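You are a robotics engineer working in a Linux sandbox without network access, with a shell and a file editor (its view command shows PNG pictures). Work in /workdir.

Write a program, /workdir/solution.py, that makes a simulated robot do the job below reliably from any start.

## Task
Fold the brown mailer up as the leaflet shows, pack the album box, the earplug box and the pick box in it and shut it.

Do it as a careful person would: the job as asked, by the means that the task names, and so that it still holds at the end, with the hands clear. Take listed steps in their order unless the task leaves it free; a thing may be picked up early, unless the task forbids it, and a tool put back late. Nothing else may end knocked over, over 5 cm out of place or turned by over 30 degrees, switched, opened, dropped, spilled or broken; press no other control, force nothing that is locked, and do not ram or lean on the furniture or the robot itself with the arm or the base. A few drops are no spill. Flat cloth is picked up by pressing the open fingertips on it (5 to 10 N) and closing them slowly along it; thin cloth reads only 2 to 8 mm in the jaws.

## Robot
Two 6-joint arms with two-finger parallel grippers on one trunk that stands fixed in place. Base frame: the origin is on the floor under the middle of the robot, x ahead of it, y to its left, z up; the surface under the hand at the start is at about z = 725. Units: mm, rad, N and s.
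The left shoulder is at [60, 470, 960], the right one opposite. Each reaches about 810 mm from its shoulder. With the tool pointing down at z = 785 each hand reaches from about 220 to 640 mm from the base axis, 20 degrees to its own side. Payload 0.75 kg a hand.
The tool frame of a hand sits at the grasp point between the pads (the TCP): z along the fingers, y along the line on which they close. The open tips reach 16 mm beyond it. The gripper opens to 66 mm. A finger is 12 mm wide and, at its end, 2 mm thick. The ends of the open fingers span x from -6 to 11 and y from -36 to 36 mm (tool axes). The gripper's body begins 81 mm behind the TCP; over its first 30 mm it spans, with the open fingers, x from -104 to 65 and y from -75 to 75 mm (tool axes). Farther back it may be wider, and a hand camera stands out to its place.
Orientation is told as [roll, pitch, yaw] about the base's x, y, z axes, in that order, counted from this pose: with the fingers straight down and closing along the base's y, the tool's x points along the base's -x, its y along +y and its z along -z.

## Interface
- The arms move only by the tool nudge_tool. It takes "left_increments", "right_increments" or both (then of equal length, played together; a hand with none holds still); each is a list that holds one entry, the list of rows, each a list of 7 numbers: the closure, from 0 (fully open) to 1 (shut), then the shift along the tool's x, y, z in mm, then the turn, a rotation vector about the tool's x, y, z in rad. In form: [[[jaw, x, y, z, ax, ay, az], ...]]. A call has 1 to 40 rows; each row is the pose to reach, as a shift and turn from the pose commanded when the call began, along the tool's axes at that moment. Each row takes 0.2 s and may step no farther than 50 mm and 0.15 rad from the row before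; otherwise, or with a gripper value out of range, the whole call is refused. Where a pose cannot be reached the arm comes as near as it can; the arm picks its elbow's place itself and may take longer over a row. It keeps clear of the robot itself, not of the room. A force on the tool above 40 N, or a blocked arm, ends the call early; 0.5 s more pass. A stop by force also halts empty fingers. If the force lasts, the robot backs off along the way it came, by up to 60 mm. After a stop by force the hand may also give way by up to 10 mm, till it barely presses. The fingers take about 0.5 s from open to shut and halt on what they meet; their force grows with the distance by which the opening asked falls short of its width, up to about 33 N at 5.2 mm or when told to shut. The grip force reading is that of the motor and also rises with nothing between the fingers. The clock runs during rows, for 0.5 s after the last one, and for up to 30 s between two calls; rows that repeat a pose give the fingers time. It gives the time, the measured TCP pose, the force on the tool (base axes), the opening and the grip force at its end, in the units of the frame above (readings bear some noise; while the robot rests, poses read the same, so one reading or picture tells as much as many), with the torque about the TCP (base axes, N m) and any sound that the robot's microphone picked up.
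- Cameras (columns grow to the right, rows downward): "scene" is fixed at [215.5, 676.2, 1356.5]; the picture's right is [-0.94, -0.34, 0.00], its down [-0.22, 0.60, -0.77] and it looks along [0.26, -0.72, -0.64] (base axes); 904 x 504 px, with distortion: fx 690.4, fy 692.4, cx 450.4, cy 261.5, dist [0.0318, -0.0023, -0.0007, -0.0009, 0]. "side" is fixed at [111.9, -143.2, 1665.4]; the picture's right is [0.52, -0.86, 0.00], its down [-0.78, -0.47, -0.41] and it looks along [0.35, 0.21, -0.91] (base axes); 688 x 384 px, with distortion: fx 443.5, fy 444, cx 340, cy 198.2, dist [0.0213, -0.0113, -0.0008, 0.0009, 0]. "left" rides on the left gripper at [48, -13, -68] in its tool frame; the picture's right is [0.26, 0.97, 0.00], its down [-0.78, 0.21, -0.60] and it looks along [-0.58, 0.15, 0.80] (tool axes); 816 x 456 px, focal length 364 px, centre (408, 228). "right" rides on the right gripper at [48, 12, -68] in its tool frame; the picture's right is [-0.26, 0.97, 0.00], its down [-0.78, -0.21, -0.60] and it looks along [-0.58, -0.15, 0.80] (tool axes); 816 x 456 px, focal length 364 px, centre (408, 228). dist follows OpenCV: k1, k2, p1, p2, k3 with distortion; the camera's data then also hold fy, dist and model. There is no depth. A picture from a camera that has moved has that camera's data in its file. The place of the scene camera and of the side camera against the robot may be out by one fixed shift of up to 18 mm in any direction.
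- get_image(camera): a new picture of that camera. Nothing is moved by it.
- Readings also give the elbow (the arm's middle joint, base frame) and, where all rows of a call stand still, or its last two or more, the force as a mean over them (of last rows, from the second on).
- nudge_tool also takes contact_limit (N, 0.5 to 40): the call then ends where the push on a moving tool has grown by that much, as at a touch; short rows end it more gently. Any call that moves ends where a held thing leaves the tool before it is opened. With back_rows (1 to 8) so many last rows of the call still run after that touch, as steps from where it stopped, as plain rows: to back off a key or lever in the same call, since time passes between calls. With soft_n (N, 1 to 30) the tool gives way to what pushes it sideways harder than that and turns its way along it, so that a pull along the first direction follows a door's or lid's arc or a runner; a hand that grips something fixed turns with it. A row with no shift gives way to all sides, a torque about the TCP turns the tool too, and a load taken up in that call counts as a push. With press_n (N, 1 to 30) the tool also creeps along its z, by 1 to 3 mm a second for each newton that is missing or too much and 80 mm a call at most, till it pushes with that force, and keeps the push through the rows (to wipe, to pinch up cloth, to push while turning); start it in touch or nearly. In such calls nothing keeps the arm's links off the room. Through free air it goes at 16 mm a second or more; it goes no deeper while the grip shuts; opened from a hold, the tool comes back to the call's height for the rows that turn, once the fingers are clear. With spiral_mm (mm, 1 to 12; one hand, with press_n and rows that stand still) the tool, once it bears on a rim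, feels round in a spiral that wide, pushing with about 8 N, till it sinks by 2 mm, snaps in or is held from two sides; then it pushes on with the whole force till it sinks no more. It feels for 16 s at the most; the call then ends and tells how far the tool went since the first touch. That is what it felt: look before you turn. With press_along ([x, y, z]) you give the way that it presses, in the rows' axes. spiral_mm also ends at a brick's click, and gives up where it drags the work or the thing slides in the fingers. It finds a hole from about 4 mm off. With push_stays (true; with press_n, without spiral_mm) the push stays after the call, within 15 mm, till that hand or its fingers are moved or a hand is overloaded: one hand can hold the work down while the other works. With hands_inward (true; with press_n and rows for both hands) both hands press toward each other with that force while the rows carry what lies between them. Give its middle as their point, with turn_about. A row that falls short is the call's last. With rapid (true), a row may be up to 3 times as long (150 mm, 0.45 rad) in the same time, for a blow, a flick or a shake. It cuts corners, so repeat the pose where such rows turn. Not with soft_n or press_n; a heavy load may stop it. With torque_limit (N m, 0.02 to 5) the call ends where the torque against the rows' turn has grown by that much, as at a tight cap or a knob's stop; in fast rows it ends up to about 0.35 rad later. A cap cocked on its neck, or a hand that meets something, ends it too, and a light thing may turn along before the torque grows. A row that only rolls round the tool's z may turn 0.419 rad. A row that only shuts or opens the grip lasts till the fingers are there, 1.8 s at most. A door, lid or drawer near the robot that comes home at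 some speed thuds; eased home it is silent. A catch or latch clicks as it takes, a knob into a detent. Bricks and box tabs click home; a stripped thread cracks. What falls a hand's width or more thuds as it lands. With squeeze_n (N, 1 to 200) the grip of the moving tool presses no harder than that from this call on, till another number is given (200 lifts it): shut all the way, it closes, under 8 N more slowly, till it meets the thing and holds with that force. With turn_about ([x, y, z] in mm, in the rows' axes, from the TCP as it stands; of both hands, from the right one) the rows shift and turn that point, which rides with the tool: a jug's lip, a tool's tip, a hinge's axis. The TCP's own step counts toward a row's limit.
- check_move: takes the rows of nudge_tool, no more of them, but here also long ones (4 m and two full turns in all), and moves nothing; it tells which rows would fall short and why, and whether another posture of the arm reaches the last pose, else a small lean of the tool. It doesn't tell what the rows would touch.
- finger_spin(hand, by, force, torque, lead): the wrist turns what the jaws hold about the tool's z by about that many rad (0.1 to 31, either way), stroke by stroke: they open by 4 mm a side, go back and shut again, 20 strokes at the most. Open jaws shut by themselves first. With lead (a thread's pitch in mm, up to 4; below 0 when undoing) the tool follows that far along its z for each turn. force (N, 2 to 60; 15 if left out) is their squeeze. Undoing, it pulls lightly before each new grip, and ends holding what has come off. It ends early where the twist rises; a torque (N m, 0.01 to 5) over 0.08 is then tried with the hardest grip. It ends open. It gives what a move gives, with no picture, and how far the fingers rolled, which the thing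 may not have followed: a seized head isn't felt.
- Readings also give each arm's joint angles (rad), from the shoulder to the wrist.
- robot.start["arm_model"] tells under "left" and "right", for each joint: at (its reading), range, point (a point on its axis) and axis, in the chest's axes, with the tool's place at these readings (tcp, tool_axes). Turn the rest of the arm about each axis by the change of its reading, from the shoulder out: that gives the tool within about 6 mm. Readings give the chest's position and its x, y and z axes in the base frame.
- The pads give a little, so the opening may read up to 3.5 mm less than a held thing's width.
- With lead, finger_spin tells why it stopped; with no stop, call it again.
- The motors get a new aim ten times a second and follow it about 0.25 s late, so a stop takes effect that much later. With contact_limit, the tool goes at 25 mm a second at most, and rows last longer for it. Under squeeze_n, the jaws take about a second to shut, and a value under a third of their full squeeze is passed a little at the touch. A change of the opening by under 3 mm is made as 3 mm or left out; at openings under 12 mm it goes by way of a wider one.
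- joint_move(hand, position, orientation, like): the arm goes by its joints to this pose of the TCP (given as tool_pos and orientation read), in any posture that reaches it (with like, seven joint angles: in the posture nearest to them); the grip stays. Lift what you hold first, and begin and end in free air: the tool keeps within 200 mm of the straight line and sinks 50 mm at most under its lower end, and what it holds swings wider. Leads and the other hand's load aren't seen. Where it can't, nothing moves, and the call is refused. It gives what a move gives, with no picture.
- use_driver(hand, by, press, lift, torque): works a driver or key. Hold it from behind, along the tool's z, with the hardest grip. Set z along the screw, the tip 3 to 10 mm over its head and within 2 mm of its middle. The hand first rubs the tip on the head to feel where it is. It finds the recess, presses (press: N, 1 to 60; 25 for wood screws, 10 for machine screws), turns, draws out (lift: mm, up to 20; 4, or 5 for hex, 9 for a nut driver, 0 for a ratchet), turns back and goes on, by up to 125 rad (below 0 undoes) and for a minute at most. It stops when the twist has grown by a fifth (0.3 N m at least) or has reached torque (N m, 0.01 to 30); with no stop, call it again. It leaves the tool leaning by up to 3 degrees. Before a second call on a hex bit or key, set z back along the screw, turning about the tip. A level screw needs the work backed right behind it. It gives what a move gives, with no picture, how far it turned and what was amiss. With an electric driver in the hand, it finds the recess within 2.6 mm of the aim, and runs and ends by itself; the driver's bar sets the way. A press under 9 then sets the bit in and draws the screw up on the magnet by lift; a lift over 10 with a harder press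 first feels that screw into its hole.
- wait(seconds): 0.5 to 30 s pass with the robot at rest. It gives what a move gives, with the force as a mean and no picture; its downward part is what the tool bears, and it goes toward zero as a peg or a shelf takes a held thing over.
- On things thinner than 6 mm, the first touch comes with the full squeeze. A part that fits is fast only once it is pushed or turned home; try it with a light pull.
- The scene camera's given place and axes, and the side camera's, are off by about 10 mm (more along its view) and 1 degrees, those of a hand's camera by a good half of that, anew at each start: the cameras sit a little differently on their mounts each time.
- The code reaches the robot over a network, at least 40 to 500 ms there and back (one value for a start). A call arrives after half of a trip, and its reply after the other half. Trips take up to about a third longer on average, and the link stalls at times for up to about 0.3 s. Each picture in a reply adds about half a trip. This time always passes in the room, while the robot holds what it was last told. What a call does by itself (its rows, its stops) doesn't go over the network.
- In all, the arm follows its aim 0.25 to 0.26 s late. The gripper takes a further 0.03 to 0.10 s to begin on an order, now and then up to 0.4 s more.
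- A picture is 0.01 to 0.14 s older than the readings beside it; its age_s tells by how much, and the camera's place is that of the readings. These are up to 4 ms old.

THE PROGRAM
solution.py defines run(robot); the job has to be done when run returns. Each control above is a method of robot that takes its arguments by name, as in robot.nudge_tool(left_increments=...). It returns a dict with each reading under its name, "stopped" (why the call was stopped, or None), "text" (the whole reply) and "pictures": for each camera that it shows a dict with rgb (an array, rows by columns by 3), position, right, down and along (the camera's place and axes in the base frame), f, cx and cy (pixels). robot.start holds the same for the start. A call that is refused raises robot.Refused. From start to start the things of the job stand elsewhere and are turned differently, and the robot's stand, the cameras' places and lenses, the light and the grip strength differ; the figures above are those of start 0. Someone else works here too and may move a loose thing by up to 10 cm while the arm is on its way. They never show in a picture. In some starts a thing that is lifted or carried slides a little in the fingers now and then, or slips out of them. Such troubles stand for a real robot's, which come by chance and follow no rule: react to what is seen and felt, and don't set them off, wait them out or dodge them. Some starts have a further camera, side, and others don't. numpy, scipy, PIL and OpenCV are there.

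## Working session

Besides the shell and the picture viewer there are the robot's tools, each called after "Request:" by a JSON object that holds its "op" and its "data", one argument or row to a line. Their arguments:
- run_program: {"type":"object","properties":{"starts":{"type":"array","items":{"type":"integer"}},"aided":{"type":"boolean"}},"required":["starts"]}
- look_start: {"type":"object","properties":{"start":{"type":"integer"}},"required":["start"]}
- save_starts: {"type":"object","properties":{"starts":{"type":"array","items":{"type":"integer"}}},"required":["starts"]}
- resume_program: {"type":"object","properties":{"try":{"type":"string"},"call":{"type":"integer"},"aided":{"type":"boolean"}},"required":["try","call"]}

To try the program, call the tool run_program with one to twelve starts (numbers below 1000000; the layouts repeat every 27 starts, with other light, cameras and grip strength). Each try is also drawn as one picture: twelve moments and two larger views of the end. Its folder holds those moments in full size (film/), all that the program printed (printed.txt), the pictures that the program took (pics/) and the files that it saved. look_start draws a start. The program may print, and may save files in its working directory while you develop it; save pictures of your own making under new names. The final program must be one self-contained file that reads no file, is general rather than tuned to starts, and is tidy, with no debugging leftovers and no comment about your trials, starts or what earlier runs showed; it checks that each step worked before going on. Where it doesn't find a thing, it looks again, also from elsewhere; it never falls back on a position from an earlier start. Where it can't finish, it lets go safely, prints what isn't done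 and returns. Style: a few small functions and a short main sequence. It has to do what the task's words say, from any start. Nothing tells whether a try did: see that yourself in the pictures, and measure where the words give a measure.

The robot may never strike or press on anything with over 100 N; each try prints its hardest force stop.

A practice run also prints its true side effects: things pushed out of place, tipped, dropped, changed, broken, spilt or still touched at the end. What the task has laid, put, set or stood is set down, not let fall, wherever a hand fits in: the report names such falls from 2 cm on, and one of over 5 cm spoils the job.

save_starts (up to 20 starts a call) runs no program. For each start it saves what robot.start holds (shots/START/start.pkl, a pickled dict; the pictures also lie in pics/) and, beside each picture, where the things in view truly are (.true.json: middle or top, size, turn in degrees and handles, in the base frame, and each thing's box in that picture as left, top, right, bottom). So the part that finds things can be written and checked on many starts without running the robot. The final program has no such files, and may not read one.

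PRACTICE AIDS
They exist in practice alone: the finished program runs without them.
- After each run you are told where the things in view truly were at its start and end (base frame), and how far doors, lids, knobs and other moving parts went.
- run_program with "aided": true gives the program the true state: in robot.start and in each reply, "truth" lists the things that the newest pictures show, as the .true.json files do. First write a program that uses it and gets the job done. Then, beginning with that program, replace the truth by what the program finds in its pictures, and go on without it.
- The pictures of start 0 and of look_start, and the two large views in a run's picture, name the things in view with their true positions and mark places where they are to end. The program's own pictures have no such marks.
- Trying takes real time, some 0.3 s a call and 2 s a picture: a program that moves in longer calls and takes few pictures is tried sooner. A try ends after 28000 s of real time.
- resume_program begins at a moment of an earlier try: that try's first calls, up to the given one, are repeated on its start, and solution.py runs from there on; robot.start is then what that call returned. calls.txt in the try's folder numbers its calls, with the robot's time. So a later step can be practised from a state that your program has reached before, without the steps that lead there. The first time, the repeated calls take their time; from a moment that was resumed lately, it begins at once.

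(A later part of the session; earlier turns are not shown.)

```bash
cd /workdir && ls && ls runs src && wc -l src/*.py && cat src/kin.py src/motion.py
```

```text
S.pkl
S1.pkl
an1.py
an2.py
build.py
dev.py
fit0.py
fit1.py
fit2.py
mont.py
pics
runs
shots
show.py
solution.py
src
start0
summ.py
runs:
003_start0
004_start21
005_start21
006_start21
007_start21
008_start21

src:
common.py
devlog.py
exp1.py
exp2.py
exp3.py
kin.py
motion.py
vision.py
   44 src/common.py
   85 src/devlog.py
   46 src/exp1.py
   15 src/exp2.py
   34 src/exp3.py
   95 src/kin.py
  126 src/motion.py
  141 src/vision.py
  586 total
import numpy as np
import cv2
from scipy.spatial.transform import Rotation as Rot

SIDE = {"left": 1.0, "right": -1.0}
DOWN = np.diag([-1.0, 1.0, -1.0])
UPPER_ARM, FOREARM, HAND = np.array([59.55, 0.0, 300.0]), 300.0, 199.7
JOINT_RANGE = np.array([[-3.05, 3.05], [-1.81, 1.22], [0.035, 3.1], [-3.05, 3.05], [-1.83, 2.19], [-3.05, 3.05]])


def rx(a):
    c, s = np.cos(a), np.sin(a)
    return np.array([[1, 0, 0], [0, c, -s], [0, s, c]])


def ry(a):
    c, s = np.cos(a), np.sin(a)
    return np.array([[c, 0, s], [0, 1, 0], [-s, 0, c]])


def rz(a):
    c, s = np.cos(a), np.sin(a)
    return np.array([[c, -s, 0], [s, c, 0], [0, 0, 1]])


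def rotvec(R):
    return cv2.Rodrigues(np.ascontiguousarray(R, float))[0].ravel()


def rotmat(w):
    return cv2.Rodrigues(np.asarray(w, float))[0]


def ori2R(o):
    return Rot.from_euler("xyz", o).as_matrix() @ DOWN


def R2ori(R):
    return Rot.from_matrix(R @ DOWN.T).as_euler("xyz")


def shoulder(hand):
    return np.array([60.0, 470.0 * SIDE[hand], 960.0])


def joints_of(reply, hand):
    q, s = reply[hand + "_joint angles"], -SIDE[hand]
    return np.array([s * q[0], q[1], q[3], s * q[4], q[5], s * q[6]])


def chain(hand, q):
    """Joint axes, points on them, and the tool's place and axes."""
    R0 = rz(q[0]); R1 = R0 @ ry(q[1]); R2 = R1 @ ry(q[2]); R3 = R2 @ rz(q[3]); R4 = R3 @ ry(q[4]); R = R4 @ rz(q[5])
    s = shoulder(hand); e = s + R1 @ UPPER_ARM; w = e + FOREARM * R2[:, 2]
    axes = np.array([R0[:, 2], R0[:, 1], R0[:, 1], R2[:, 2], R3[:, 1], R[:, 2]])
    return axes, np.array([s, s, e, w, w, w]), w + HAND * R[:, 2], R


def fk(hand, q):
    return chain(hand, q)[2:]


def ik(hand, p, R):
    w = p - HAND * R[:, 2] - shoulder(hand)
    a = np.linalg.norm(UPPER_ARM); lean = np.arctan2(UPPER_ARM[0], UPPER_ARM[2])
    r, d = np.hypot(w[0], w[1]), np.linalg.norm(w)
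    c = (d * d - a * a - FOREARM ** 2) / (2 * a * FOREARM)
    bend = np.arccos(np.clip(c, -1, 1))
    q0 = np.arctan2(w[1], w[0])
    q1 = np.arctan2(r, w[2]) - np.arctan2(FOREARM * np.sin(bend), a + FOREARM * np.cos(bend)) - lean
    q2 = bend + lean
    W = (rz(q0) @ ry(q1 + q2)).T @ R
    return np.array([q0, q1, q2, np.arctan2(W[1, 2], W[0, 2]), np.arccos(np.clip(W[2, 2], -1, 1)), np.arctan2(W[2, 1], -W[2, 0])])


def gravity_torque(hand, q):
    """Rough torque (N m) that the arm's own weight puts on each joint."""
    axes, at, _, R = chain(hand, q)
    links = [((at[1] + at[2]) / 2, 0.8, 2), ((at[2] + at[3]) / 2, 1.2, 4), (at[3] + R @ [-15, 0, 95], 0.85, 6)]
    torque = np.zeros(6)
    for centre, mass, n in links:
        arm = (centre - at[:n]) / 1000
        torque[:n] += 9.81 * mass * (axes[:n, 1] * arm[:, 0] - axes[:n, 0] * arm[:, 1])
    return torque


def true_pose(hand, q, errors):
    """The TCP's real pose at the joint readings q, given the joints' offsets and the links' sag."""
    return fk(hand, q + joint_error(hand, q, errors))


def joint_error(hand, q, errors):
    e = errors[:6].copy()
    e[1:3] += errors[6:8] * gravity_torque(hand, q)[1:3]
    return e


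TIP = 16.0
SAG = np.array([0, 2.25, 2.6, 15, 20, 0]) / 1000
FRICTION = np.array([4.5, 6.0, 10.5, 5.0, 5.0, 7.0]) / 1000
FRICTION_PER_LOAD = np.array([0, 0.85, 0, 0, 0, 0]) / 1000


class Failed(Exception):
    pass


class Arm:
    """One arm. Poses are those of the point between the fingertips, where it really is."""

    def __init__(self, hand, reply):
        self.hand, self.side = hand, SIDE[hand]
        self.errors = np.zeros(14)
        self.lag = np.zeros((2, 6))
        self.read(reply)
        self.sent = fk(hand, self.q)
        self.goal = (*self.pose(), self.width)

    def read(self, reply):
        h = self.hand
        self.q = joints_of(reply, h)
        self.width = reply[h + "_gripper_width"]
        self.force = np.array(reply[h + "_contact_force"])

    def pose(self):
        p, R = true_pose(self.hand, self.q, self.errors)
        return p + TIP * R[:, 2], R

    def joints_for(self, p, R):
        q = ik(self.hand, p - TIP * R[:, 2], R)
        return q - joint_error(self.hand, q, self.errors)

    def aim(self, q, way):
        """The joint command that brings the soft joints to q when they get there moving that way."""
        load = gravity_torque(self.hand, q)
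        learnt = self.lag.mean(0) + way * (self.lag[1] - self.lag[0]) / 2
        return q - SAG * load + way * (FRICTION + FRICTION_PER_LOAD * abs(load)) + learnt

    def rows(self, poses):
        """Joint commands, with the jaw's opening, that follow these poses."""
        at, way, out = self.q.copy(), np.zeros(6), []
        for p, R, width in poses:
            q = self.joints_for(p, R)
            moves = abs(q - at) > 0.0012
            way = np.where(moves, np.sign(q - at), way)
            at = np.where(moves, q, at)
            out.append((self.aim(q, way), width))
        self.way = way
        return out

    def learn(self):
        miss = self.joints_for(*self.goal[:2]) - self.q
        for j in np.flatnonzero(self.way):
            self.lag[int(self.way[j] > 0), j] += 0.3 * np.clip(miss[j], -0.006, 0.006)


def blend(a, b, t):
    return a[0] + t * (b[0] - a[0]), a[1] @ rotmat(t * rotvec(a[1].T @ b[1])), a[2] + t * (b[2] - a[2])


def timed(paths, speed):
    """Cuts paths with equally many waypoints into rows, played together, easing in and out."""
    spans = np.max([[max(np.linalg.norm(b[0] - a[0]), 270 * np.linalg.norm(rotvec(a[1].T @ b[1])), abs(b[2] - a[2]) / 2, 0.01)
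                     for a, b in zip(path, path[1:])] for path in paths], axis=0)
    marks = np.r_[0, np.cumsum(spans)]
    step, done, stops = speed / 5, 0.0, []
    while done < marks[-1]:
        left = marks[-1] - done
        done += min(step, max(0.6 * left, 2.0), max(1.5 * done, 0.5 * step))
        stops.append(min(done, marks[-1]))
    at = np.interp(stops, marks, np.arange(len(marks)))
    index = np.minimum(at.astype(int), len(spans) - 1)
    return [[blend(path[i], path[i + 1], a - i) for a, i in zip(at, index)] for path in paths]


class Body:
    """Both arms."""

    def __init__(self, robot):
        self.robot = robot
        self.left, self.right = self.arms = [Arm(hand, robot.start) for hand in SIDE]

    def take(self, reply):
        for arm in self.arms:
            arm.read(reply)
        self.reply = reply
        return reply

    def send(self, commands, **options):
        for first in range(0, len(next(iter(commands.values()))), 40):
            rows = {}
            for arm, command in commands.items():
                p0, R0 = arm.sent
                rows[arm.hand + "_increments"] = [[]]
                for q, width in command[first:first + 40]:
                    arm.sent = p, R = fk(arm.hand, q)
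                    row = [np.clip(1 - width / 66, 0, 1), *(R0.T @ (p - p0)), *rotvec(R0.T @ R)]
                    rows[arm.hand + "_increments"][0].append([round(float(x), 5) for x in row])
            reply = self.take(self.robot.nudge_tool(**rows, **options))
            if reply["stopped"] or "out of reach" in reply["text"]:
                raise Failed("a move ended early: " + str(reply["stopped"] or [t for t in reply["text"].split("\n") if "out of reach" in t]))

    def move(self, paths, speed=100, free=False, hold=0, rest=True, **options):
        """Moves each arm of paths through its waypoints (place, axes, opening)."""
        poses = timed([[arm.goal, *path] for arm, path in paths.items()], speed)
        commands = {}
        for arm, path in zip(paths, poses):
            commands[arm] = arm.rows(path + path[-1:] * (1 + hold))
            arm.goal = path[-1]
            if rest:
                commands[arm].append((arm.aim(arm.joints_for(*arm.goal[:2]), arm.way * 0.5), arm.goal[2]))
        self.send(commands, **options)
        if free:
            for arm in paths:
                arm.learn()

    def jump(self, arm, p, R):
        """Goes to a pose by the joints; from then on the commanded pose is known exactly."""
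        arm.sent = fk(arm.hand, arm.aim(arm.joints_for(p, R), 0))
        arm.goal = (np.array(p, float), R, arm.goal[2])
        self.take(self.robot.joint_move(hand=arm.hand, position=arm.sent[0].tolist(), orientation=R2ori(arm.sent[1]).tolist()))
```

```bash
cd /workdir && cat src/vision.py src/common.py src/devlog.py build.py
```

```text
from scipy.optimize import least_squares

TABLE_Z, CARD = 725.0, 2.8
OUTLINE = np.array([(-119.5, 10), (-119.5, 80), (-117.5, 80), (-116.4, 99.5), (-102, 124.7), (-56, 124.7), (-52, 120.7), (-52, 87),
                    (-50.5, 87), (-50.5, 154.2), (-46.5, 154.2), (-43.4, 229.9), (-10, 229.9), (-8, 232.7), (8, 232.7), (10, 229.9), (43.4, 229.9),
                    (46.5, 154.2), (50.5, 154.2), (50.5, 87), (52, 87), (52, 120.7), (56, 124.7), (102, 124.7), (116.4, 99.5), (117.5, 80),
                    (119.5, 80), (122, 71.6), (124.3, 82.8), (127.5, 92.9), (133, 103), (140.9, 113.6), (150.6, 123.8), (162.7, 133.8), (186, 133.8),
                    (207.4, 73.6), (213.7, 73.8), (214.8, 67.4), (257, 67.4), (265.3, 65.8), (272.6, 61.1), (277.5, 53.9), (279.2, 45.3), (279.2, 0)])
OUTLINE = np.vstack([OUTLINE, OUTLINE[-2::-1] * [1, -1]])
HAND_CAMERA = {h: (np.array([47.6, -12.7 * s, -67.5]), np.array([[0.256 * s, 0.967, 0], [-0.776, 0.2055 * s, -0.5965], [-0.5765, 0.1527 * s, 0.8027]]))
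               for h, s in SIDE.items()}


class View:
    """A picture with its camera's place c and axes R (rows: right, down, along)."""

    def __init__(self, picture, arm=None):
        self.rgb, self.arm = picture["rgb"], arm
        self.smooth = cv2.GaussianBlur(self.rgb.astype(np.float32), (0, 0), 0.8) + 1
        self.focal = np.array([picture["f"], picture.get("fy", picture["f"])])
        self.centre = np.array([picture["cx"], picture["cy"]])
        self.dist = np.array(picture.get("dist", np.zeros(5)))
        self.c, self.R = np.array(picture["position"], float), np.array([picture[k] for k in ("right", "down", "along")])
        if arm:
            self.q = arm.q.copy()
            self.place(arm.errors)

    def place(self, errors):
        p, R = true_pose(self.arm.hand, self.q, errors)
        at, axes = HAND_CAMERA[self.arm.hand]
        self.c, self.R = p + R @ (at + errors[8:11]), axes @ rotmat(errors[11:14]) @ R.T

    def project(self, points):
        local = (points - self.c) @ self.R.T
        depth = np.maximum(local[..., 2], 5.0)
        x, y = local[..., 0] / depth, local[..., 1] / depth
        if self.dist.any():
            k1, k2, p1, p2, k3 = self.dist
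            r2 = np.minimum(x * x + y * y, 2.0)
            g = 1 + r2 * (k1 + r2 * (k2 + r2 * k3))
            x, y = x * g + 2 * p1 * x * y + p2 * (r2 + 2 * x * x), y * g + p1 * (r2 + 2 * y * y) + 2 * p2 * x * y
        return np.stack([x, y], -1) * self.focal + self.centre

    def sees(self, pixels, margin=3):
        return np.all((pixels > margin) & (pixels < np.array(self.rgb.shape[1::-1]) - margin), axis=-1)

    def sample(self, pixels, image=None):
        return cv2.remap(self.smooth if image is None else image, pixels.astype(np.float32), None, cv2.INTER_LINEAR)


def placed(pose, points):
    """Points of a thing's own frame in the base frame; pose is x, y, z and the turn about z."""
    return np.asarray(points, float) @ rz(pose[3]).T + pose[:3]


def rim_samples(polygon, step):
    points, outward = [], []
    for a, b in zip(polygon, polygon[1:]):
        length = np.linalg.norm(b - a)
        if length > 7:
            for t in np.linspace(2.5 / length, 1 - 2.5 / length, int(length / step) + 1):
                points.append([*(a + t * (b - a)), 0])
                outward.append([(a - b)[1] / length, (b - a)[0] / length, 0])
    return np.array(points), np.array(outward)


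RIM, RIM_OUT = rim_samples(OUTLINE, 5)


def blank_edges(view, pose, radius):
    """Finds the flat blank's rim within radius pixels of where it is expected: points, their normals and places in the picture."""
    out = RIM_OUT @ rz(pose[3]).T
    faces_camera = ((view.c - placed(pose, RIM)) * out).sum(1) > 0
    own = RIM + np.outer(~faces_camera, [0, 0, CARD])
    points = placed(pose, own)
    at = view.project(points)
    along = view.project(points + np.cross(out, [0, 0, 1])) - at
    normal = along[:, ::-1] * [-1, 1] / (np.linalg.norm(along, axis=1)[:, None] + 1e-9)
    normal *= np.sign(((view.project(points + out) - at) * normal).sum(1))[:, None]
    steps = np.arange(-radius - 7, radius + 7.01, 0.5)
    colour = view.sample(at[:, None] + steps[:, None] * normal[:, None]) + 1
    rise = colour[:, 16:-12, 2] - colour[:, 12:-16, 2]
    inner, outer = colour[:, :-28], colour[:, 24:-4]
    brown_to_pale = (np.log(inner[..., 0] / inner[..., 2] * outer[..., 2] / outer[..., 0]) > 0.2) & (inner[..., 0] > 0.4 * outer[..., 0]) & (outer[..., 2] > inner[..., 2])
    score = rise * brown_to_pale * np.exp(-0.5 * (steps[14:-14] / radius) ** 2)
    i, j = np.arange(len(at)), np.clip(score.argmax(1), 1, rise.shape[1] - 2)
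    fine = np.clip(0.5 * (rise[i, j - 1] - rise[i, j + 1]) / np.minimum(rise[i, j - 1] - 2 * rise[i, j] + rise[i, j + 1], -1e-3), -1, 1)
    found = at + normal * (steps[14:-14][j] + 0.5 * fine)[:, None]
    good = (score[i, j] > 8) & view.sees(at) & view.sees(found) & ((points - view.c) @ view.R[2] > 20)
    return own[good], normal[good], found[good]


def edge_misses(view, pose, edges):
    own, normal, found = edges
    return ((view.project(placed(pose, own)) - found) * normal).sum(1)


def match_blank(view, pose, radii):
    """Lets the camera's pose float till the blank's rim fits the picture, and returns the rim as found."""
    for radius in radii:
        edges, c, R = blank_edges(view, pose, radius), view.c, view.R

        def misses(x):
            view.c, view.R = c + x[3:], R @ rotmat(x[:3] / 300)
            return np.r_[edge_misses(view, pose, edges), x * 0.02]
        miss = misses(least_squares(misses, np.zeros(6), loss="cauchy", f_scale=max(radius / 6, 0.5), max_nfev=20).x)
    return tuple(e[abs(miss[:-6]) < 1.2] for e in edges)


ERROR_SPREAD = np.array([0.02, 0.015, 0.015, 0.04, 0.04, 0.04, 0.001, 0.002, 4, 4, 8, 0.008, 0.008, 0.008])


def calibrate(arms, views, pose):
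    """Fits the arms' errors and the blank's pose to the rims found in the views."""
    def unpack(x):
        return np.array([pose[0] + x[0], pose[1] + x[1], TABLE_Z + x[2], pose[3] + x[3] / 200]), dict(zip(arms, x[4:].reshape(2, -1) * ERROR_SPREAD))

    def misses(x):
        where, errors = unpack(x)
        out = [x[4:], x[:4] / [20, 20, 0.5, 20]]
        for view in views:
            view.place(errors[view.arm])
            out.append(0.5 * edge_misses(view, where, view.edges))
        return np.concatenate(out)
    x = np.r_[np.zeros(4), *[arm.errors / ERROR_SPREAD for arm in arms]]
    for loss in ("linear", "soft_l1"):
        x = least_squares(misses, x, loss=loss, f_scale=2, max_nfev=8).x
    where, errors = unpack(x)
    for arm in arms:
        q = arm.joints_for(*arm.goal[:2])
        arm.errors = errors[arm]
        p, R = true_pose(arm.hand, q, arm.errors)
        arm.goal = (p + TIP * R[:, 2], R, arm.goal[2])
    return where, 2 * np.sqrt(np.mean(misses(x)[len(x):] ** 2))


def look(body, camera):
    arm = {a.hand: a for a in body.arms}.get(camera)
    return View(body.robot.get_image(camera=camera)["pictures"][camera], arm)


def tool(yaw=0.0, lean=0.0, toward=0.0):
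    """Tool axes: turned by yaw about the vertical, then leant by lean so that the body moves toward that compass direction (degrees)."""
    yaw, lean, toward = np.radians([yaw, lean, toward])
    return rotmat(lean * np.array([-np.sin(toward), np.cos(toward), 0])) @ rz(yaw) @ DOWN


def at(pose, point, axes, width, finger=0):
    """The waypoint that puts one fingertip (finger +1 or -1 along the tool's y; 0: the middle) on a point of the mailer's frame."""
    R = rz(pose[3]) @ axes
    return placed(pose, point) - R @ [4, finger * width / 2, 0], R, float(width)


SURVEY = [((-10, 125, 120), (-90, 0, 0)), ((-20, 130, 130), (-80, 25, 110)), ((-30, 110, 130), (-10, 0, 0)), ((0, 100, 130), (0, 25, 80)),
          ((50, 110, 130), (-120, 15, 20)), ((30, 160, 150), (-90, 12, -90))]


def survey(body, pose):
    views = []
    for arm in body.arms:
        s = arm.side
        park = arm.goal
        for k, ((u, v, z), (yaw, lean, toward)) in enumerate(SURVEY):
            body.move({arm: [at(pose, (u, v * s, z), tool(yaw * s, lean, toward * s), 66)]}, 150, free=True)
            view = look(body, arm.hand)
            view.edges = match_blank(view, pose, (40, 30, 20, 10, 5, 3, 3) if k == 0 else (20, 10, 5, 3, 3))
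            views.append(view)
            pose, miss = calibrate(body.arms, views, pose)
            report(body, f"survey {len(view.edges[0])} {miss:.2f}", pose)
        body.move({arm: [park]}, 180)
    return pose


STIFFNESS = np.array([55.0, 250.0, 220.0, 80.0, 80.0, 30.0])


def pushing(arm, waypoint, force):
    """The waypoint to aim at, so that the soft arm, held up at this one, pushes with that force (N)."""
    p, R, width = waypoint
    q = ik(arm.hand, p - TIP * R[:, 2], R)
    axes, points, _, _ = chain(arm.hand, q)
    p, R = fk(arm.hand, q + np.cross(axes, (p - points) / 1000) @ force / STIFFNESS)
    return p + TIP * R[:, 2], R, width


import pickle, base64


class Logged:
    """Development only: keeps every call and its reply."""
    def __init__(self, robot):
        self.r = robot; self.start = robot.start; self.Refused = robot.Refused
        self.log = [("start", {}, self.slim(robot.start))]
        self.truth = {}
        self.see(robot.start)
    def see(self, r):
        for t in r.get("truth") or []:
            self.truth[t["name"].replace("brown mailer ", "").replace("brown ", "")] = dict(t, call=len(self.log) - 1)
    def slim(self, r):
        o = {k: v for k, v in r.items() if k != "pictures"}
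        o["pictures"] = {c: {a: b for a, b in p.items() if a != "rgb"} for c, p in (r.get("pictures") or {}).items()}
        return o
    def __getattr__(self, name):
        def call(**k):
            try:
                r = getattr(self.r, name)(**k)
            except Exception as e:
                self.log.append((name, k, {"refused": str(e)})); raise
            self.log.append((name, k, self.slim(r))); self.see(r)
            return r
        return call
    def note(self, tag, **k):
        self.log[-1][2].setdefault("notes", []).append((tag, k))
    def save(self):
        pickle.dump(self.log, open("log.pkl", "wb"))


def short(n):
    return "".join(w[0] for w in n.split()).upper() if n != "lid" else "LID"


def angles(robot):
    now = len(robot.log) - 1
    m = robot.truth.get("mailer")
    if not m: return ""
    return f"M{[int(x) for x in m['centre']]} {m['yaw']:.0f} t{m['tilt']:.0f} " + " ".join(
        f"{short(n)}={t['now']:.0f}" for n, t in sorted(robot.truth.items()) if "now" in t and t["call"] == now and abs(t["now"]) > 0.4)


def true_mailer(robot):
    m = robot.truth["mailer"]
    return np.array([m["centre"][0], m["centre"][1], TABLE_Z, np.radians(m["yaw"] + 90)])


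def checkpoint(body, name, **extra):
    state = {a.hand: {k: v for k, v in vars(a).items()} for a in body.arms}
    body.robot.note("checkpoint", name=name, blob=base64.b64encode(pickle.dumps((state, extra))).decode())
    print("CHECKPOINT", name, len(body.robot.log) - 1)


def restore(body, blob):
    state, extra = pickle.loads(base64.b64decode(blob))
    for a in body.arms: vars(a).update(state[a.hand])
    return extra


def report(body, tag, pose=None):
    o = f"{len(body.robot.log) - 1:3d} {tag}:"
    for a in body.arms:
        p, Rr = a.pose(); e = p - a.goal[0]
        if abs(Rr[2, 1]) > 0.05: p = p + Rr @ [4, -np.sign(Rr[2, 1]) * a.width / 2, 0]
        if pose is not None: p = rz(pose[3]).T @ (p - pose[:3]); e = rz(pose[3]).T @ e
        o += f" {a.hand[0]}({p[0]:.0f},{p[1]:.0f},{p[2]:.1f}) e({e[0]:.1f},{e[1]:.1f},{e[2]:.1f}) w{a.width:.0f}"
    body.robot.note("report", tag_=tag, **{a.hand: a.pose() for a in body.arms})
    print(o, "|", angles(body.robot))


def run(robot):
    robot = Logged(robot)
    np.set_printoptions(precision=2, suppress=True, linewidth=200)
    try:
        main(robot)
    except Failed as e:
        print("FAILED", e)
    except Exception:
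        import traceback; print(traceback.format_exc()[-1500:])
    finally:
        robot.save()
import sys,pickle,glob,re
# build.py exp.py [run checkpoint]
parts=['kin','motion','vision']+[p for p in ['model','common'] if glob.glob(f'/workdir/src/{p}.py')]+['devlog']
src=''.join(open(f'/workdir/src/{p}.py').read() for p in parts)+open('/workdir/src/'+sys.argv[1]).read()
blob=None
if len(sys.argv)>2:
    d=glob.glob(f'/workdir/runs/{sys.argv[2]}*')[0];L=pickle.load(open(d+'/log.pkl','rb'))
    calls=[l.split() for l in open(d+'/calls.txt')]
    for i,(n,k,r) in enumerate(L):
        for tag,c in r.get('notes',[]):
            if tag=='checkpoint' and c['name']==sys.argv[3]: blob=c['blob'];at=i
    last=int(calls[-1][0]);print('try',d.split('/')[-1],'call',last-(len(L)-1-at),'(log',at,'of',len(L)-1,', calls',last,')')
src+=f'\n\nBLOB = {blob!r}\nSTAGE = {(sys.argv[3] if blob else None)!r}\n'
open('/workdir/solution.py','w').write(src);compile(src,'solution.py','exec')
```

```bash
cd /workdir && cat src/exp2.py src/exp3.py dev.py show.py summ.py
```

```text
def main(robot):
    body = Body(robot); L, R = body.arms
    pose = true_mailer(robot)
    for a in body.arms: body.jump(a, np.array([330, 260 * a.side, 920.]), tool(-60 * a.side))
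    pose = survey(body, pose)
    print(pose[:3], np.degrees(pose[3]))
    for a in body.arms: print(np.degrees(a.errors[:8]), a.errors[8:11], np.degrees(a.errors[11:]), a.lag * 1000)
    checkpoint(body, "cal", pose=pose)
    # shape of the right gripper
    body.move({L: [(np.array([340, 170, 850.]), tool(-90, 15, 90), 66.)]}, 150)
    for yaw, w in [(0, 66), (90, 66), (90, 0), (45, 0), (0, 0), (135, 0)]:
        body.move({R: [(np.array([350, -20, 760.]), tool(yaw), float(w))]}, 150, hold=2)
        look(body, "left"); look(body, "right") if yaw == 90 else 0; report(body, "shape")


def arc(hinge, r, a):
    a = np.radians(a)
    return hinge + r * np.cos(a), 1.4 + r * np.sin(a)


def main(robot):
    body = Body(robot); L, R = body.arms
    pose = restore(body, BLOB)["pose"]
    hold = tool(-30, 25, -124); T = tool(0, 50, 90)
    body.move({R: [at(pose, (0, -50, 60), hold, 0), at(pose, (0, -50, 8), hold, 0)], L: [at(pose, (25, 236, 80), T, 40, 1), at(pose, (25, 236, 6), T, 40, 1)]}, 180, free=True); report(body, "above", pose)
    h = at(pose, (0, -50, 3), hold, 0)
    body.move({R: [h, pushing(R, h, [0, 0, -14])], L: [at(pose, (25, 235, 0), T, 40, 1), pushing(L, at(pose, (25, 235, 0), T, 40, 1), [0, 0, -3])]}, 30); report(body, f"down", pose); print(R.force)
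    body.move({L: [pushing(L, at(pose, (25, 229, 0), T, 40, 1), [0, -6, -3])]}, 20); report(body, f"in", pose)
    for a in (8, 20, 35):
        d = np.radians(a)
        body.move({L: [pushing(L, at(pose, (25, *arc(156, 73, a)), T, 40, 1), [0, -4 * np.cos(d), -4 * np.sin(d)])]}, 40); report(body, f"lift {a}", pose)
    look(body, "scene")
    body.move({L: [at(pose, (25, 240, 35), T, 40, 1), at(pose, (25, 240, 2), T, 40, 1)]}, 100); report(body, f"off", pose)
    body.move({L: [at(pose, (25, 213, 1.5), T, 40, 1)]}, 60); report(body, f"under", pose)
    def go(v, z):
        body.move({L: [at(pose, (25, v, z), T, 40, 1)]}, 120); report(body, f"go {v} {z}", pose)
    go(205, 25)
    if robot.truth["left inner wall"]["now"] + robot.truth["left wall top"]["now"] + robot.truth["left outer wall"]["now"] < 10: return
    for v, z in [(180, 55), (213, 3), (180, 55), (140, 70), (190, 10)]:
        go(v, z)
    body.robot.wait(seconds=5); report(body, "wait", pose)
    look(body, "scene")
    for v, z in [(150, 3), (130, 3), (120, 25), (100, 45), (130, 3), (100, 45), (84, 55), (130, 10)]:
        go(v, z)
        if v == 84: look(body, "scene")
    body.robot.wait(seconds=5); report(body, "wait", pose)
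    look(body, "scene")
import sys; sys.path.insert(0,'/workdir/src')
from kin import *
import pickle, glob, json, os
np.set_printoptions(precision=2,suppress=True,linewidth=200)
def load(run):
    d=glob.glob(f'/workdir/runs/{run}*')[0]
    L=pickle.load(open(d+'/log.pkl','rb'))
    files=sorted(f for f in glob.glob(d+'/pics/*.png'))
    by={}
    for f in files: by.setdefault(f[:-4].split('_')[-1],[]).append(f)
    cnt={c:0 for c in by}; last={}
    for n,k,r in L:
        if 'left_tool_pos' in r: last=r
        for c,p in r.get('pictures',{}).items():
            if c in by and cnt[c]<len(by[c]):
                p['file']=by[c][cnt[c]]; cnt[c]+=1; p['reading']=last; p['truth']=r.get('truth'); p['name']=c
    return L
def pics(L,names=None):
    out=[]
    for i,(n,k,r) in enumerate(L):
        for c,p in r.get('pictures',{}).items():
            if 'file' in p and (names is None or c in names):
                p['rgb']=cv2.imread(p['file'])[:,:,::-1].copy(); p['call']=i; out.append(p)
    return out
def truth(r):
    return {t['name'].replace('brown mailer ','').replace('brown ',''):t for t in (r.get('truth') or [])}
def proj(p,X,R=None,c=None):
    R=np.array([p['right'],p['down'],p['along']]) if R is None else R
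    c=p['position'] if c is None else c
    Y=(np.asarray(X,float)-c)@R.T
    x,y=Y[...,0]/Y[...,2],Y[...,1]/Y[...,2]
    if 'dist' in p:
        k1,k2,p1,p2,k3=p['dist']; r2=x*x+y*y; g=1+r2*(k1+r2*(k2+r2*k3))
        x,y=x*g+2*p1*x*y+p2*(r2+2*x*x),y*g+p1*(r2+2*y*y)+2*p2*x*y
    return np.stack([p['f']*x+p['cx'],p.get('fy',p['f'])*y+p['cy']],-1)
def lib(*extra):
    ns={}
    parts=['kin','motion','vision']+[p for p in ['model','common'] if glob.glob(f'/workdir/src/{p}.py')]+['devlog']+list(extra)
    exec(compile(''.join(open(f'/workdir/src/{p}.py').read() for p in parts),'lib','exec'),ns); return ns
def ckpt(L,name=None):
    import base64
    for n,k,r in L:
        for tag,c in r.get('notes',[]):
            if tag=='checkpoint' and (name is None or c['name']==name): return pickle.loads(base64.b64decode(c['blob']))
def arms_of(ns,L,state):
    A={h:ns['Arm'](h,L[0][2]) for h in SIDE}
    for h in A: vars(A[h]).update(state[h])
    return A
def view_of(ns,A,p):
    for a in A.values(): a.read(p['reading'])
    return ns['View'](p,A.get(p['name']))
def sent_of(L,state):
    S={h:state[h]['sent'] for h in SIDE};out=[]
    for n,k,r in L:
        for h in SIDE:
            if h+'_increments' in k:
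                row=k[h+'_increments'][0][-1];p,R=S[h];S[h]=(p+R@row[1:4],R@rotmat(row[4:7]))
        out.append(dict(S))
    return out
from dev import *
# show.py run cam [cols] [x0 y0 x1 y1] : montage of a run's pictures
L=load(sys.argv[1]);P=[p for p in pics(L,sys.argv[2].split(',')) if p['call']>0 and p['call']>=int(os.environ.get('FROM',0)) and p['call']<=int(os.environ.get('TO',9999))]
cols=int(sys.argv[3]) if len(sys.argv)>3 else 3;W=int(os.environ.get('W',1500))//cols;ims=[]
for p in P:
    im=p['rgb'][:,:,::-1]
    if len(sys.argv)>4 and p['name'] not in SIDE: x0,y0,x1,y1=map(int,sys.argv[4:8]);im=im[y0:y1,x0:x1]
    im=(255*(im/255.)**0.75).astype(np.uint8)
    H=int(W*im.shape[0]/im.shape[1]) if not ims else ims[0].shape[0]
    im=cv2.resize(im,(W,H),interpolation=cv2.INTER_AREA if W<im.shape[1] else cv2.INTER_CUBIC);cv2.putText(im,f"{p['call']} {p['name']}",(3,16),0,0.55,(0,0,255),2);ims.append(im)
while len(ims)%cols: ims.append(ims[0]*0)
cv2.imwrite('/workdir/pics/a.png',np.vstack([np.hstack(ims[i:i+cols]) for i in range(0,len(ims),cols)]))
import json,glob,pickle
import numpy as np
for s in range(27):
    T={}
    for c in ['scene','side','left','right']:
        try:
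            for t in json.load(open(f'shots/{s}/pics/000_{c}.true.json'))['things']: T[t['name']]=t
        except Exception as e: pass
    d=pickle.load(open(f'shots/{s}/start.pkl','rb'))
    o=f"{s} "
    for n in ['brown mailer','album box','earplug box','pick box']:
        t=T.get(n)
        o+= f"| {n[:5]} {t['centre']} {t['size']} {t['yaw']} " if t else f'| {n} none'
    print(o, len(T), [n for n in T if 'mailer' not in n and 'box' not in n], list(d['pictures']), d['chest position'])
```

```bash
cd /workdir && ls start0 start0/pics pics && python3 summ.py | cut -c1-260 && cat shots/21/pics/000_scene.true.json | head -c 5000
```

```text
pics:
a.png
m_scene0.png
m_scene1.png
m_side0.png
m_side1.png

start0:
pics

start0/pics:
000_left.json
000_left.png
000_right.json
000_right.png
000_scene.json
000_scene.png
000_side.json
000_side.png
0 | brown [312.0, 42.0, 726.0] [166.0, 98.0, 3.0] -83.0 | album [481.0, 295.0, 733.0] [95.0, 50.0, 16.0] -93.0 | earpl [467.0, -282.0, 733.0] [80.0, 48.0, 16.0] -159.0 | pick  [587.0, 217.0, 733.0] [70.0, 45.0, 16.0] -177.0  16 [] ['scene', 'right', 'left', 's
1 | brown [243.0, 2.0, 726.0] [166.0, 98.0, 3.0] -115.0 | album [514.0, 132.0, 733.0] [95.0, 50.0, 16.0] -80.0 | earpl [521.0, -287.0, 733.0] [80.0, 48.0, 16.0] -21.0 | pick  [403.0, 146.0, 733.0] [70.0, 45.0, 16.0] -35.0  16 [] ['scene', 'right', 'left', 'sid
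2 | brown [293.0, 12.0, 726.0] [166.0, 98.0, 3.0] -74.0 | album [250.0, 302.0, 733.0] [95.0, 50.0, 16.0] 164.0 | earpl [442.0, -245.0, 733.0] [80.0, 48.0, 16.0] 31.0 | pick  [465.0, 276.0, 733.0] [70.0, 45.0, 16.0] -103.0  16 [] ['scene', 'right', 'left', 'sid
3 | brown [326.0, 16.0, 726.0] [166.0, 98.0, 3.0] -99.0 | album [671.0, 254.0, 733.0] [95.0, 50.0, 16.0] -18.0 | earpl [404.0, -344.0, 733.0] [80.0, 48.0, 16.0] -138.0 | pick  [592.0, 175.0, 733.0] [70.0, 45.0, 16.0] -176.0  16 [] ['scene', 'right', 'left', 's
4 | brown [315.0, 23.0, 726.0] [166.0, 98.0, 3.0] -104.0 | album [482.0, 296.0, 733.0] [95.0, 50.0, 16.0] 154.0 | earpl [451.0, -234.0, 733.0] [80.0, 48.0, 16.0] -67.0 | pick  [528.0, 191.0, 733.0] [70.0, 45.0, 16.0] -15.0  16 [] ['scene', 'right', 'left', 'si
5 | brown [234.0, -48.0, 726.0] [166.0, 98.0, 3.0] -102.0 | album [438.0, 131.0, 733.0] [95.0, 50.0, 16.0] -124.0 | earpl [520.0, -291.0, 733.0] [80.0, 48.0, 16.0] 40.0 | pick  [547.0, 210.0, 733.0] [70.0, 45.0, 16.0] 19.0  16 [] ['scene', 'right', 'left', 'si
6 | brown [258.0, 11.0, 726.0] [166.0, 98.0, 3.0] -104.0 | album [429.0, 307.0, 733.0] [95.0, 50.0, 16.0] 13.0 | earpl [367.0, -262.0, 733.0] [80.0, 48.0, 16.0] -153.0 | pick  [529.0, 148.0, 733.0] [70.0, 45.0, 16.0] 62.0  16 [] ['scene', 'right', 'left', 'sid
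7 | brown [265.0, 54.0, 726.0] [166.0, 98.0, 3.0] -100.0 | album [383.0, 299.0, 733.0] [95.0, 50.0, 16.0] 147.0 | earpl [361.0, -208.0, 733.0] [80.0, 48.0, 16.0] -88.0 | pick  [536.0, 358.0, 733.0] [70.0, 45.0, 16.0] -96.0  16 [] ['scene', 'right', 'left', 'si
8 | brown [309.0, -12.0, 726.0] [166.0, 98.0, 3.0] -75.0 | album [432.0, 266.0, 733.0] [95.0, 50.0, 16.0] 36.0 | earpl [506.0, -230.0, 733.0] [80.0, 48.0, 16.0] -75.0 | pick  [622.0, 274.0, 733.0] [70.0, 45.0, 16.0] 20.0  16 [] ['scene', 'right', 'left', 'side
9 | brown [279.0, -80.0, 726.0] [166.0, 98.0, 3.0] -120.0 | album [241.0, 156.0, 733.0] [95.0, 50.0, 16.0] 113.0 | earpl [436.0, -361.0, 733.0] [80.0, 48.0, 16.0] -36.0 | pick  [514.0, 124.0, 733.0] [70.0, 45.0, 16.0] -37.0  16 [] ['scene', 'right', 'left', 's
10 | brown [272.0, -11.0, 726.0] [166.0, 98.0, 3.0] -89.0 | album [497.0, 229.0, 733.0] [95.0, 50.0, 16.0] 68.0 | earpl [408.0, -244.0, 733.0] [80.0, 48.0, 16.0] -63.0 | pick  [388.0, 264.0, 733.0] [70.0, 45.0, 16.0] 67.0  16 [] ['scene', 'right', 'left', 'sid
11 | brown [362.0, -7.0, 726.0] [166.0, 98.0, 3.0] -56.0 | album [466.0, 290.0, 733.0] [95.0, 50.0, 16.0] -95.0 | earpl [597.0, -161.0, 733.0] [80.0, 48.0, 16.0] 3.0 | pick  [663.0, 268.0, 733.0] [70.0, 45.0, 16.0] -50.0  16 [] ['scene', 'right', 'left', 'side
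12 | brown [279.0, -118.0, 726.0] [166.0, 98.0, 3.0] -83.0 | album [374.0, 161.0, 733.0] [95.0, 50.0, 16.0] -38.0 | earpl [487.0, -287.0, 733.0] [80.0, 48.0, 16.0] -139.0 | pick  [494.0, 123.0, 733.0] [70.0, 45.0, 16.0] -74.0  16 [] ['scene', 'right', 'left', 
13 | brown [345.0, 139.0, 726.0] [166.0, 98.0, 3.0] -96.0 | album [508.0, 368.0, 733.0] [95.0, 50.0, 16.0] 180.0 | earpl [464.0, -128.0, 733.0] [80.0, 48.0, 16.0] -99.0 | pick  [613.0, 303.0, 733.0] [70.0, 45.0, 16.0] 106.0  16 [] ['scene', 'right', 'left', 's
14 | brown [326.0, -16.0, 726.0] [166.0, 98.0, 3.0] -91.0 | album [294.0, 266.0, 733.0] [95.0, 50.0, 16.0] 0.0 | earpl [417.0, -294.0, 733.0] [80.0, 48.0, 16.0] 87.0 | pick  [431.0, 268.0, 733.0] [70.0, 45.0, 16.0] -171.0  16 [] ['scene', 'right', 'left', 'sid
15 | brown [346.0, 27.0, 726.0] [166.0, 98.0, 3.0] -59.0 | album [385.0, 282.0, 733.0] [95.0, 50.0, 16.0] -138.0 | earpl [555.0, -245.0, 733.0] [80.0, 48.0, 16.0] 52.0 | pick  [558.0, 311.0, 733.0] [70.0, 45.0, 16.0] 97.0  16 [] ['scene', 'right', 'left', 'sid
16 | brown [340.0, 93.0, 726.0] [166.0, 98.0, 3.0] -105.0 | album [327.0, 356.0, 733.0] [95.0, 50.0, 16.0] 5.0 | earpl [473.0, -208.0, 733.0] [80.0, 48.0, 16.0] -33.0 | pick  [498.0, 308.0, 733.0] [70.0, 45.0, 16.0] -103.0  16 [] ['scene', 'right', 'left', 'si
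17 | brown [342.0, -4.0, 726.0] [166.0, 98.0, 3.0] -115.0 | album [549.0, 107.0, 733.0] [95.0, 50.0, 16.0] 143.0 | earpl [322.0, -308.0, 733.0] [80.0, 48.0, 16.0] -155.0 | pick  [516.0, 249.0, 733.0] [70.0, 45.0, 16.0] 1.0  16 [] ['scene', 'right', 'left', 'si
18 | brown [270.0, 165.0, 726.0] [166.0, 98.0, 3.0] -120.0 | album [513.0, 287.0, 733.0] [95.0, 50.0, 16.0] 134.0 | earpl [456.0, -138.0, 733.0] [80.0, 48.0, 16.0] 172.0 | pick  [451.0, 414.0, 733.0] [70.0, 45.0, 16.0] 158.0  16 [] ['scene', 'right', 'left', '
19 | brown [319.0, 53.0, 726.0] [166.0, 98.0, 3.0] -101.0 | album [266.0, 335.0, 733.0] [95.0, 50.0, 16.0] 117.0 | earpl [577.0, -120.0, 733.0] [80.0, 48.0, 16.0] -7.0 | pick  [515.0, 278.0, 733.0] [70.0, 45.0, 16.0] 67.0  16 [] ['scene', 'right', 'left', 'sid
20 | brown [350.0, 4.0, 726.0] [166.0, 98.0, 3.0] -113.0 | album [485.0, 286.0, 733.0] [95.0, 50.0, 16.0] 143.0 | earpl [388.0, -256.0, 733.0] [80.0, 48.0, 16.0] 32.0 | pick  [617.0, 286.0, 733.0] [70.0, 45.0, 16.0] 99.0  16 [] ['scene', 'right', 'left', 'side
21 | brown [347.0, 9.0, 726.0] [166.0, 98.0, 3.0] -91.0 | album [275.0, 307.0, 733.0] [95.0, 50.0, 16.0] 87.0 | earpl [574.0, -264.0, 733.0] [80.0, 48.0, 16.0] 62.0 | pick  [545.0, 206.0, 733.0] [70.0, 45.0, 16.0] 86.0  16 [] ['scene', 'right', 'left', 'side']
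22 | brown [244.0, 59.0, 726.0] [166.0, 98.0, 3.0] -66.0 | album [347.0, 314.0, 733.0] [95.0, 50.0, 16.0] 10.0 | earpl [512.0, -115.0, 733.0] [80.0, 48.0, 16.0] 37.0 | pick  [581.0, 259.0, 733.0] [70.0, 45.0, 16.0] 0.0  16 [] ['scene', 'right', 'left', 'side']
23 | brown [305.0, 31.0, 726.0] [166.0, 98.0, 3.0] -74.0 | album [365.0, 315.0, 733.0] [95.0, 50.0, 16.0] -32.0 | earpl [660.0, -288.0, 733.0] [80.0, 48.0, 16.0] 11.0 | pick  [475.0, 279.0, 733.0] [70.0, 45.0, 16.0] 113.0  16 [] ['scene', 'right', 'left', 'sid
24 | brown [274.0, 159.0, 726.0] [166.0, 98.0, 3.0] -82.0 | album [344.0, 426.0, 733.0] [95.0, 50.0, 16.0] 25.0 | earpl [398.0, -88.0, 733.0] [80.0, 48.0, 16.0] 139.0 | pick  [457.0, 394.0, 733.0] [70.0, 45.0, 16.0] 153.0  16 [] ['scene', 'right', 'left', 'sid
25 | brown [315.0, -16.0, 726.0] [166.0, 98.0, 3.0] -74.0 | album [410.0, 265.0, 733.0] [95.0, 50.0, 16.0] -78.0 | earpl [543.0, -232.0, 733.0] [80.0, 48.0, 16.0] 87.0 | pick  [567.0, 231.0, 733.0] [70.0, 45.0, 16.0] -43.0  16 [] ['scene', 'right', 'left', 'si
26 | brown [319.0, -8.0, 726.0] [166.0, 98.0, 3.0] -88.0 | album [429.0, 226.0, 733.0] [95.0, 50.0, 16.0] 101.0 | earpl [519.0, -240.0, 733.0] [80.0, 48.0, 16.0] 37.0 | pick  [536.0, 250.0, 733.0] [70.0, 45.0, 16.0] -73.0  16 [] ['scene', 'right', 'left', 'sid
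{"time_s": 0.0, "things": [{"name": "brown mailer", "centre": [347.0, 9.0, 726.0], "size": [166.0, 98.0, 3.0], "yaw": -91.0, "tilt": 0, "foot_top_z": [725.0, 728.0], "box": [379, 208, 455, 288]}, {"name": "album box", "centre": [275.0, 307.0, 733.0], "size": [95.0, 50.0, 16.0], "yaw": 87.0, "tilt": 0, "foot_top_z": [725.0, 741.0], "box": [459, 383, 508, 468]}, {"name": "brown mailer inside", "top": [351.0, 9.0, 728.0], "size": [122.0, 71.0], "yaw": -91.0}, {"name": "earplug box", "centre": [574.0, -264.0, 733.0], "size": [80.0, 48.0, 16.0], "yaw": 62.0, "tilt": 0, "foot_top_z": [725.0, 741.0], "box": [259, 117, 313, 156]}, {"name": "pick box", "centre": [545.0, 206.0, 733.0], "size": [70.0, 45.0, 16.0], "yaw": 86.0, "tilt": 0, "foot_top_z": [725.0, 741.0], "box": [221, 328, 276, 384]}, {"name": "brown mailer right outer wall", "centre": [345.0, -110.0, 726.0], "moves": "turns", "axis": [-1.0, 0.02, 0.0], "pivot": [346.0, -74.0, 726.0], "now": -0.0, "shut_open": [90.0, 0.0], "box": [387, 178, 455, 208]}, {"name": "brown mailer right wall top", "centre": [344.0, -149.0, 726.0], "moves": "turns", "axis": [-1.0, 0.02, 0.0], "pivot": [344.0, -145.0, 726.0], "now": -0.0, "shut_open": [90.0, 0.0], "box": [393, 177, 452, 179]}, {"name": "brown mailer right front ear", "centre": [262.0, -90.0, 726.0], "handles": [[266.0, -106.0, 726.0]], "moves": "turns", "axis": [-1.0, 0.02, 0.0], "pivot": [260.0, -69.0, 726.0], "now": -0.0, "shut_open": [90.0, 0.0], "box": [456, 190, 500, 209]}, {"name": "brown mailer right back ear", "centre": [428.0, -94.0, 726.0], "handles": [[424.0, -110.0, 726.0]], "moves": "turns", "axis": [-1.0, 0.02, 0.0], "pivot": [431.0, -73.0, 726.0], "now": 0.0, "shut_open": [90.0, 0.0], "box": [342, 190, 388, 209]}, {"name": "brown mailer right inner wall", "centre":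 [343.0, -187.0, 726.0], "handles": [[342.0, -214.0, 726.0]], "moves": "turns", "axis": [-1.0, 0.02, 0.0], "pivot": [344.0, -152.0, 726.0], "now": -0.0, "shut_open": [90.0, 0.0], "box": [393, 150, 452, 177]}, {"name": "brown mailer front wall", "centre": [263.0, 11.0, 726.0], "moves": "turns", "axis": [0.02, 1.0, 0.0], "pivot": [298.0, 10.0, 726.0], "now": 0.0, "shut_open": [90.0, 0.0], "box": [454, 208, 508, 286]}, {"name": "brown mailer back wall", "centre": [432.0, 7.0, 726.0], "moves": "turns", "axis": [-0.02, -1.0, 0.0], "pivot": [396.0, 8.0, 726.0], "now": -0.0, "shut_open": [90.0, 0.0], "box": [325, 209, 388, 287]}, {"name": "brown mailer right lid wing", "centre": [511.0, -93.0, 726.0], "handles": [[519.0, -121.0, 726.0]], "moves": "turns", "axis": [-1.0, 0.02, 0.0], "pivot": [512.0, -67.0, 726.0], "now": 0.0, "shut_open": [90.0, 0.0], "box": [280, 187, 339, 212]}, {"name": "brown mailer left inner wall", "centre": [352.0, 205.0, 726.0], "handles": [[352.0, 232.0, 726.0]], "moves": "turns", "axis": [1.0, -0.02, 0.0], "pivot": [351.0, 170.0, 726.0], "now": -0.0, "shut_open": [90.0, 0.0], "box": [375, 332, 452, 381]}, {"name": "brown mailer lid", "centre": [515.0, 5.0, 726.0], "moves": "turns", "axis": [-0.02, -1.0, 0.0], "pivot": [467.0, 6.0, 726.0], "now": -0.0, "shut_open": [90.0, 0.0], "box": [255, 212, 339, 283]}, {"name": "brown mailer left wall top", "centre": [351.0, 167.0, 726.0], "moves": "turns", "axis": [1.0, -0.02, 0.0], "pivot": [351.0, 163.0, 726.0], "now": -0.0, "shut_open": [90.0, 0.0], "box": [378, 328, 452, 332]}]}
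```

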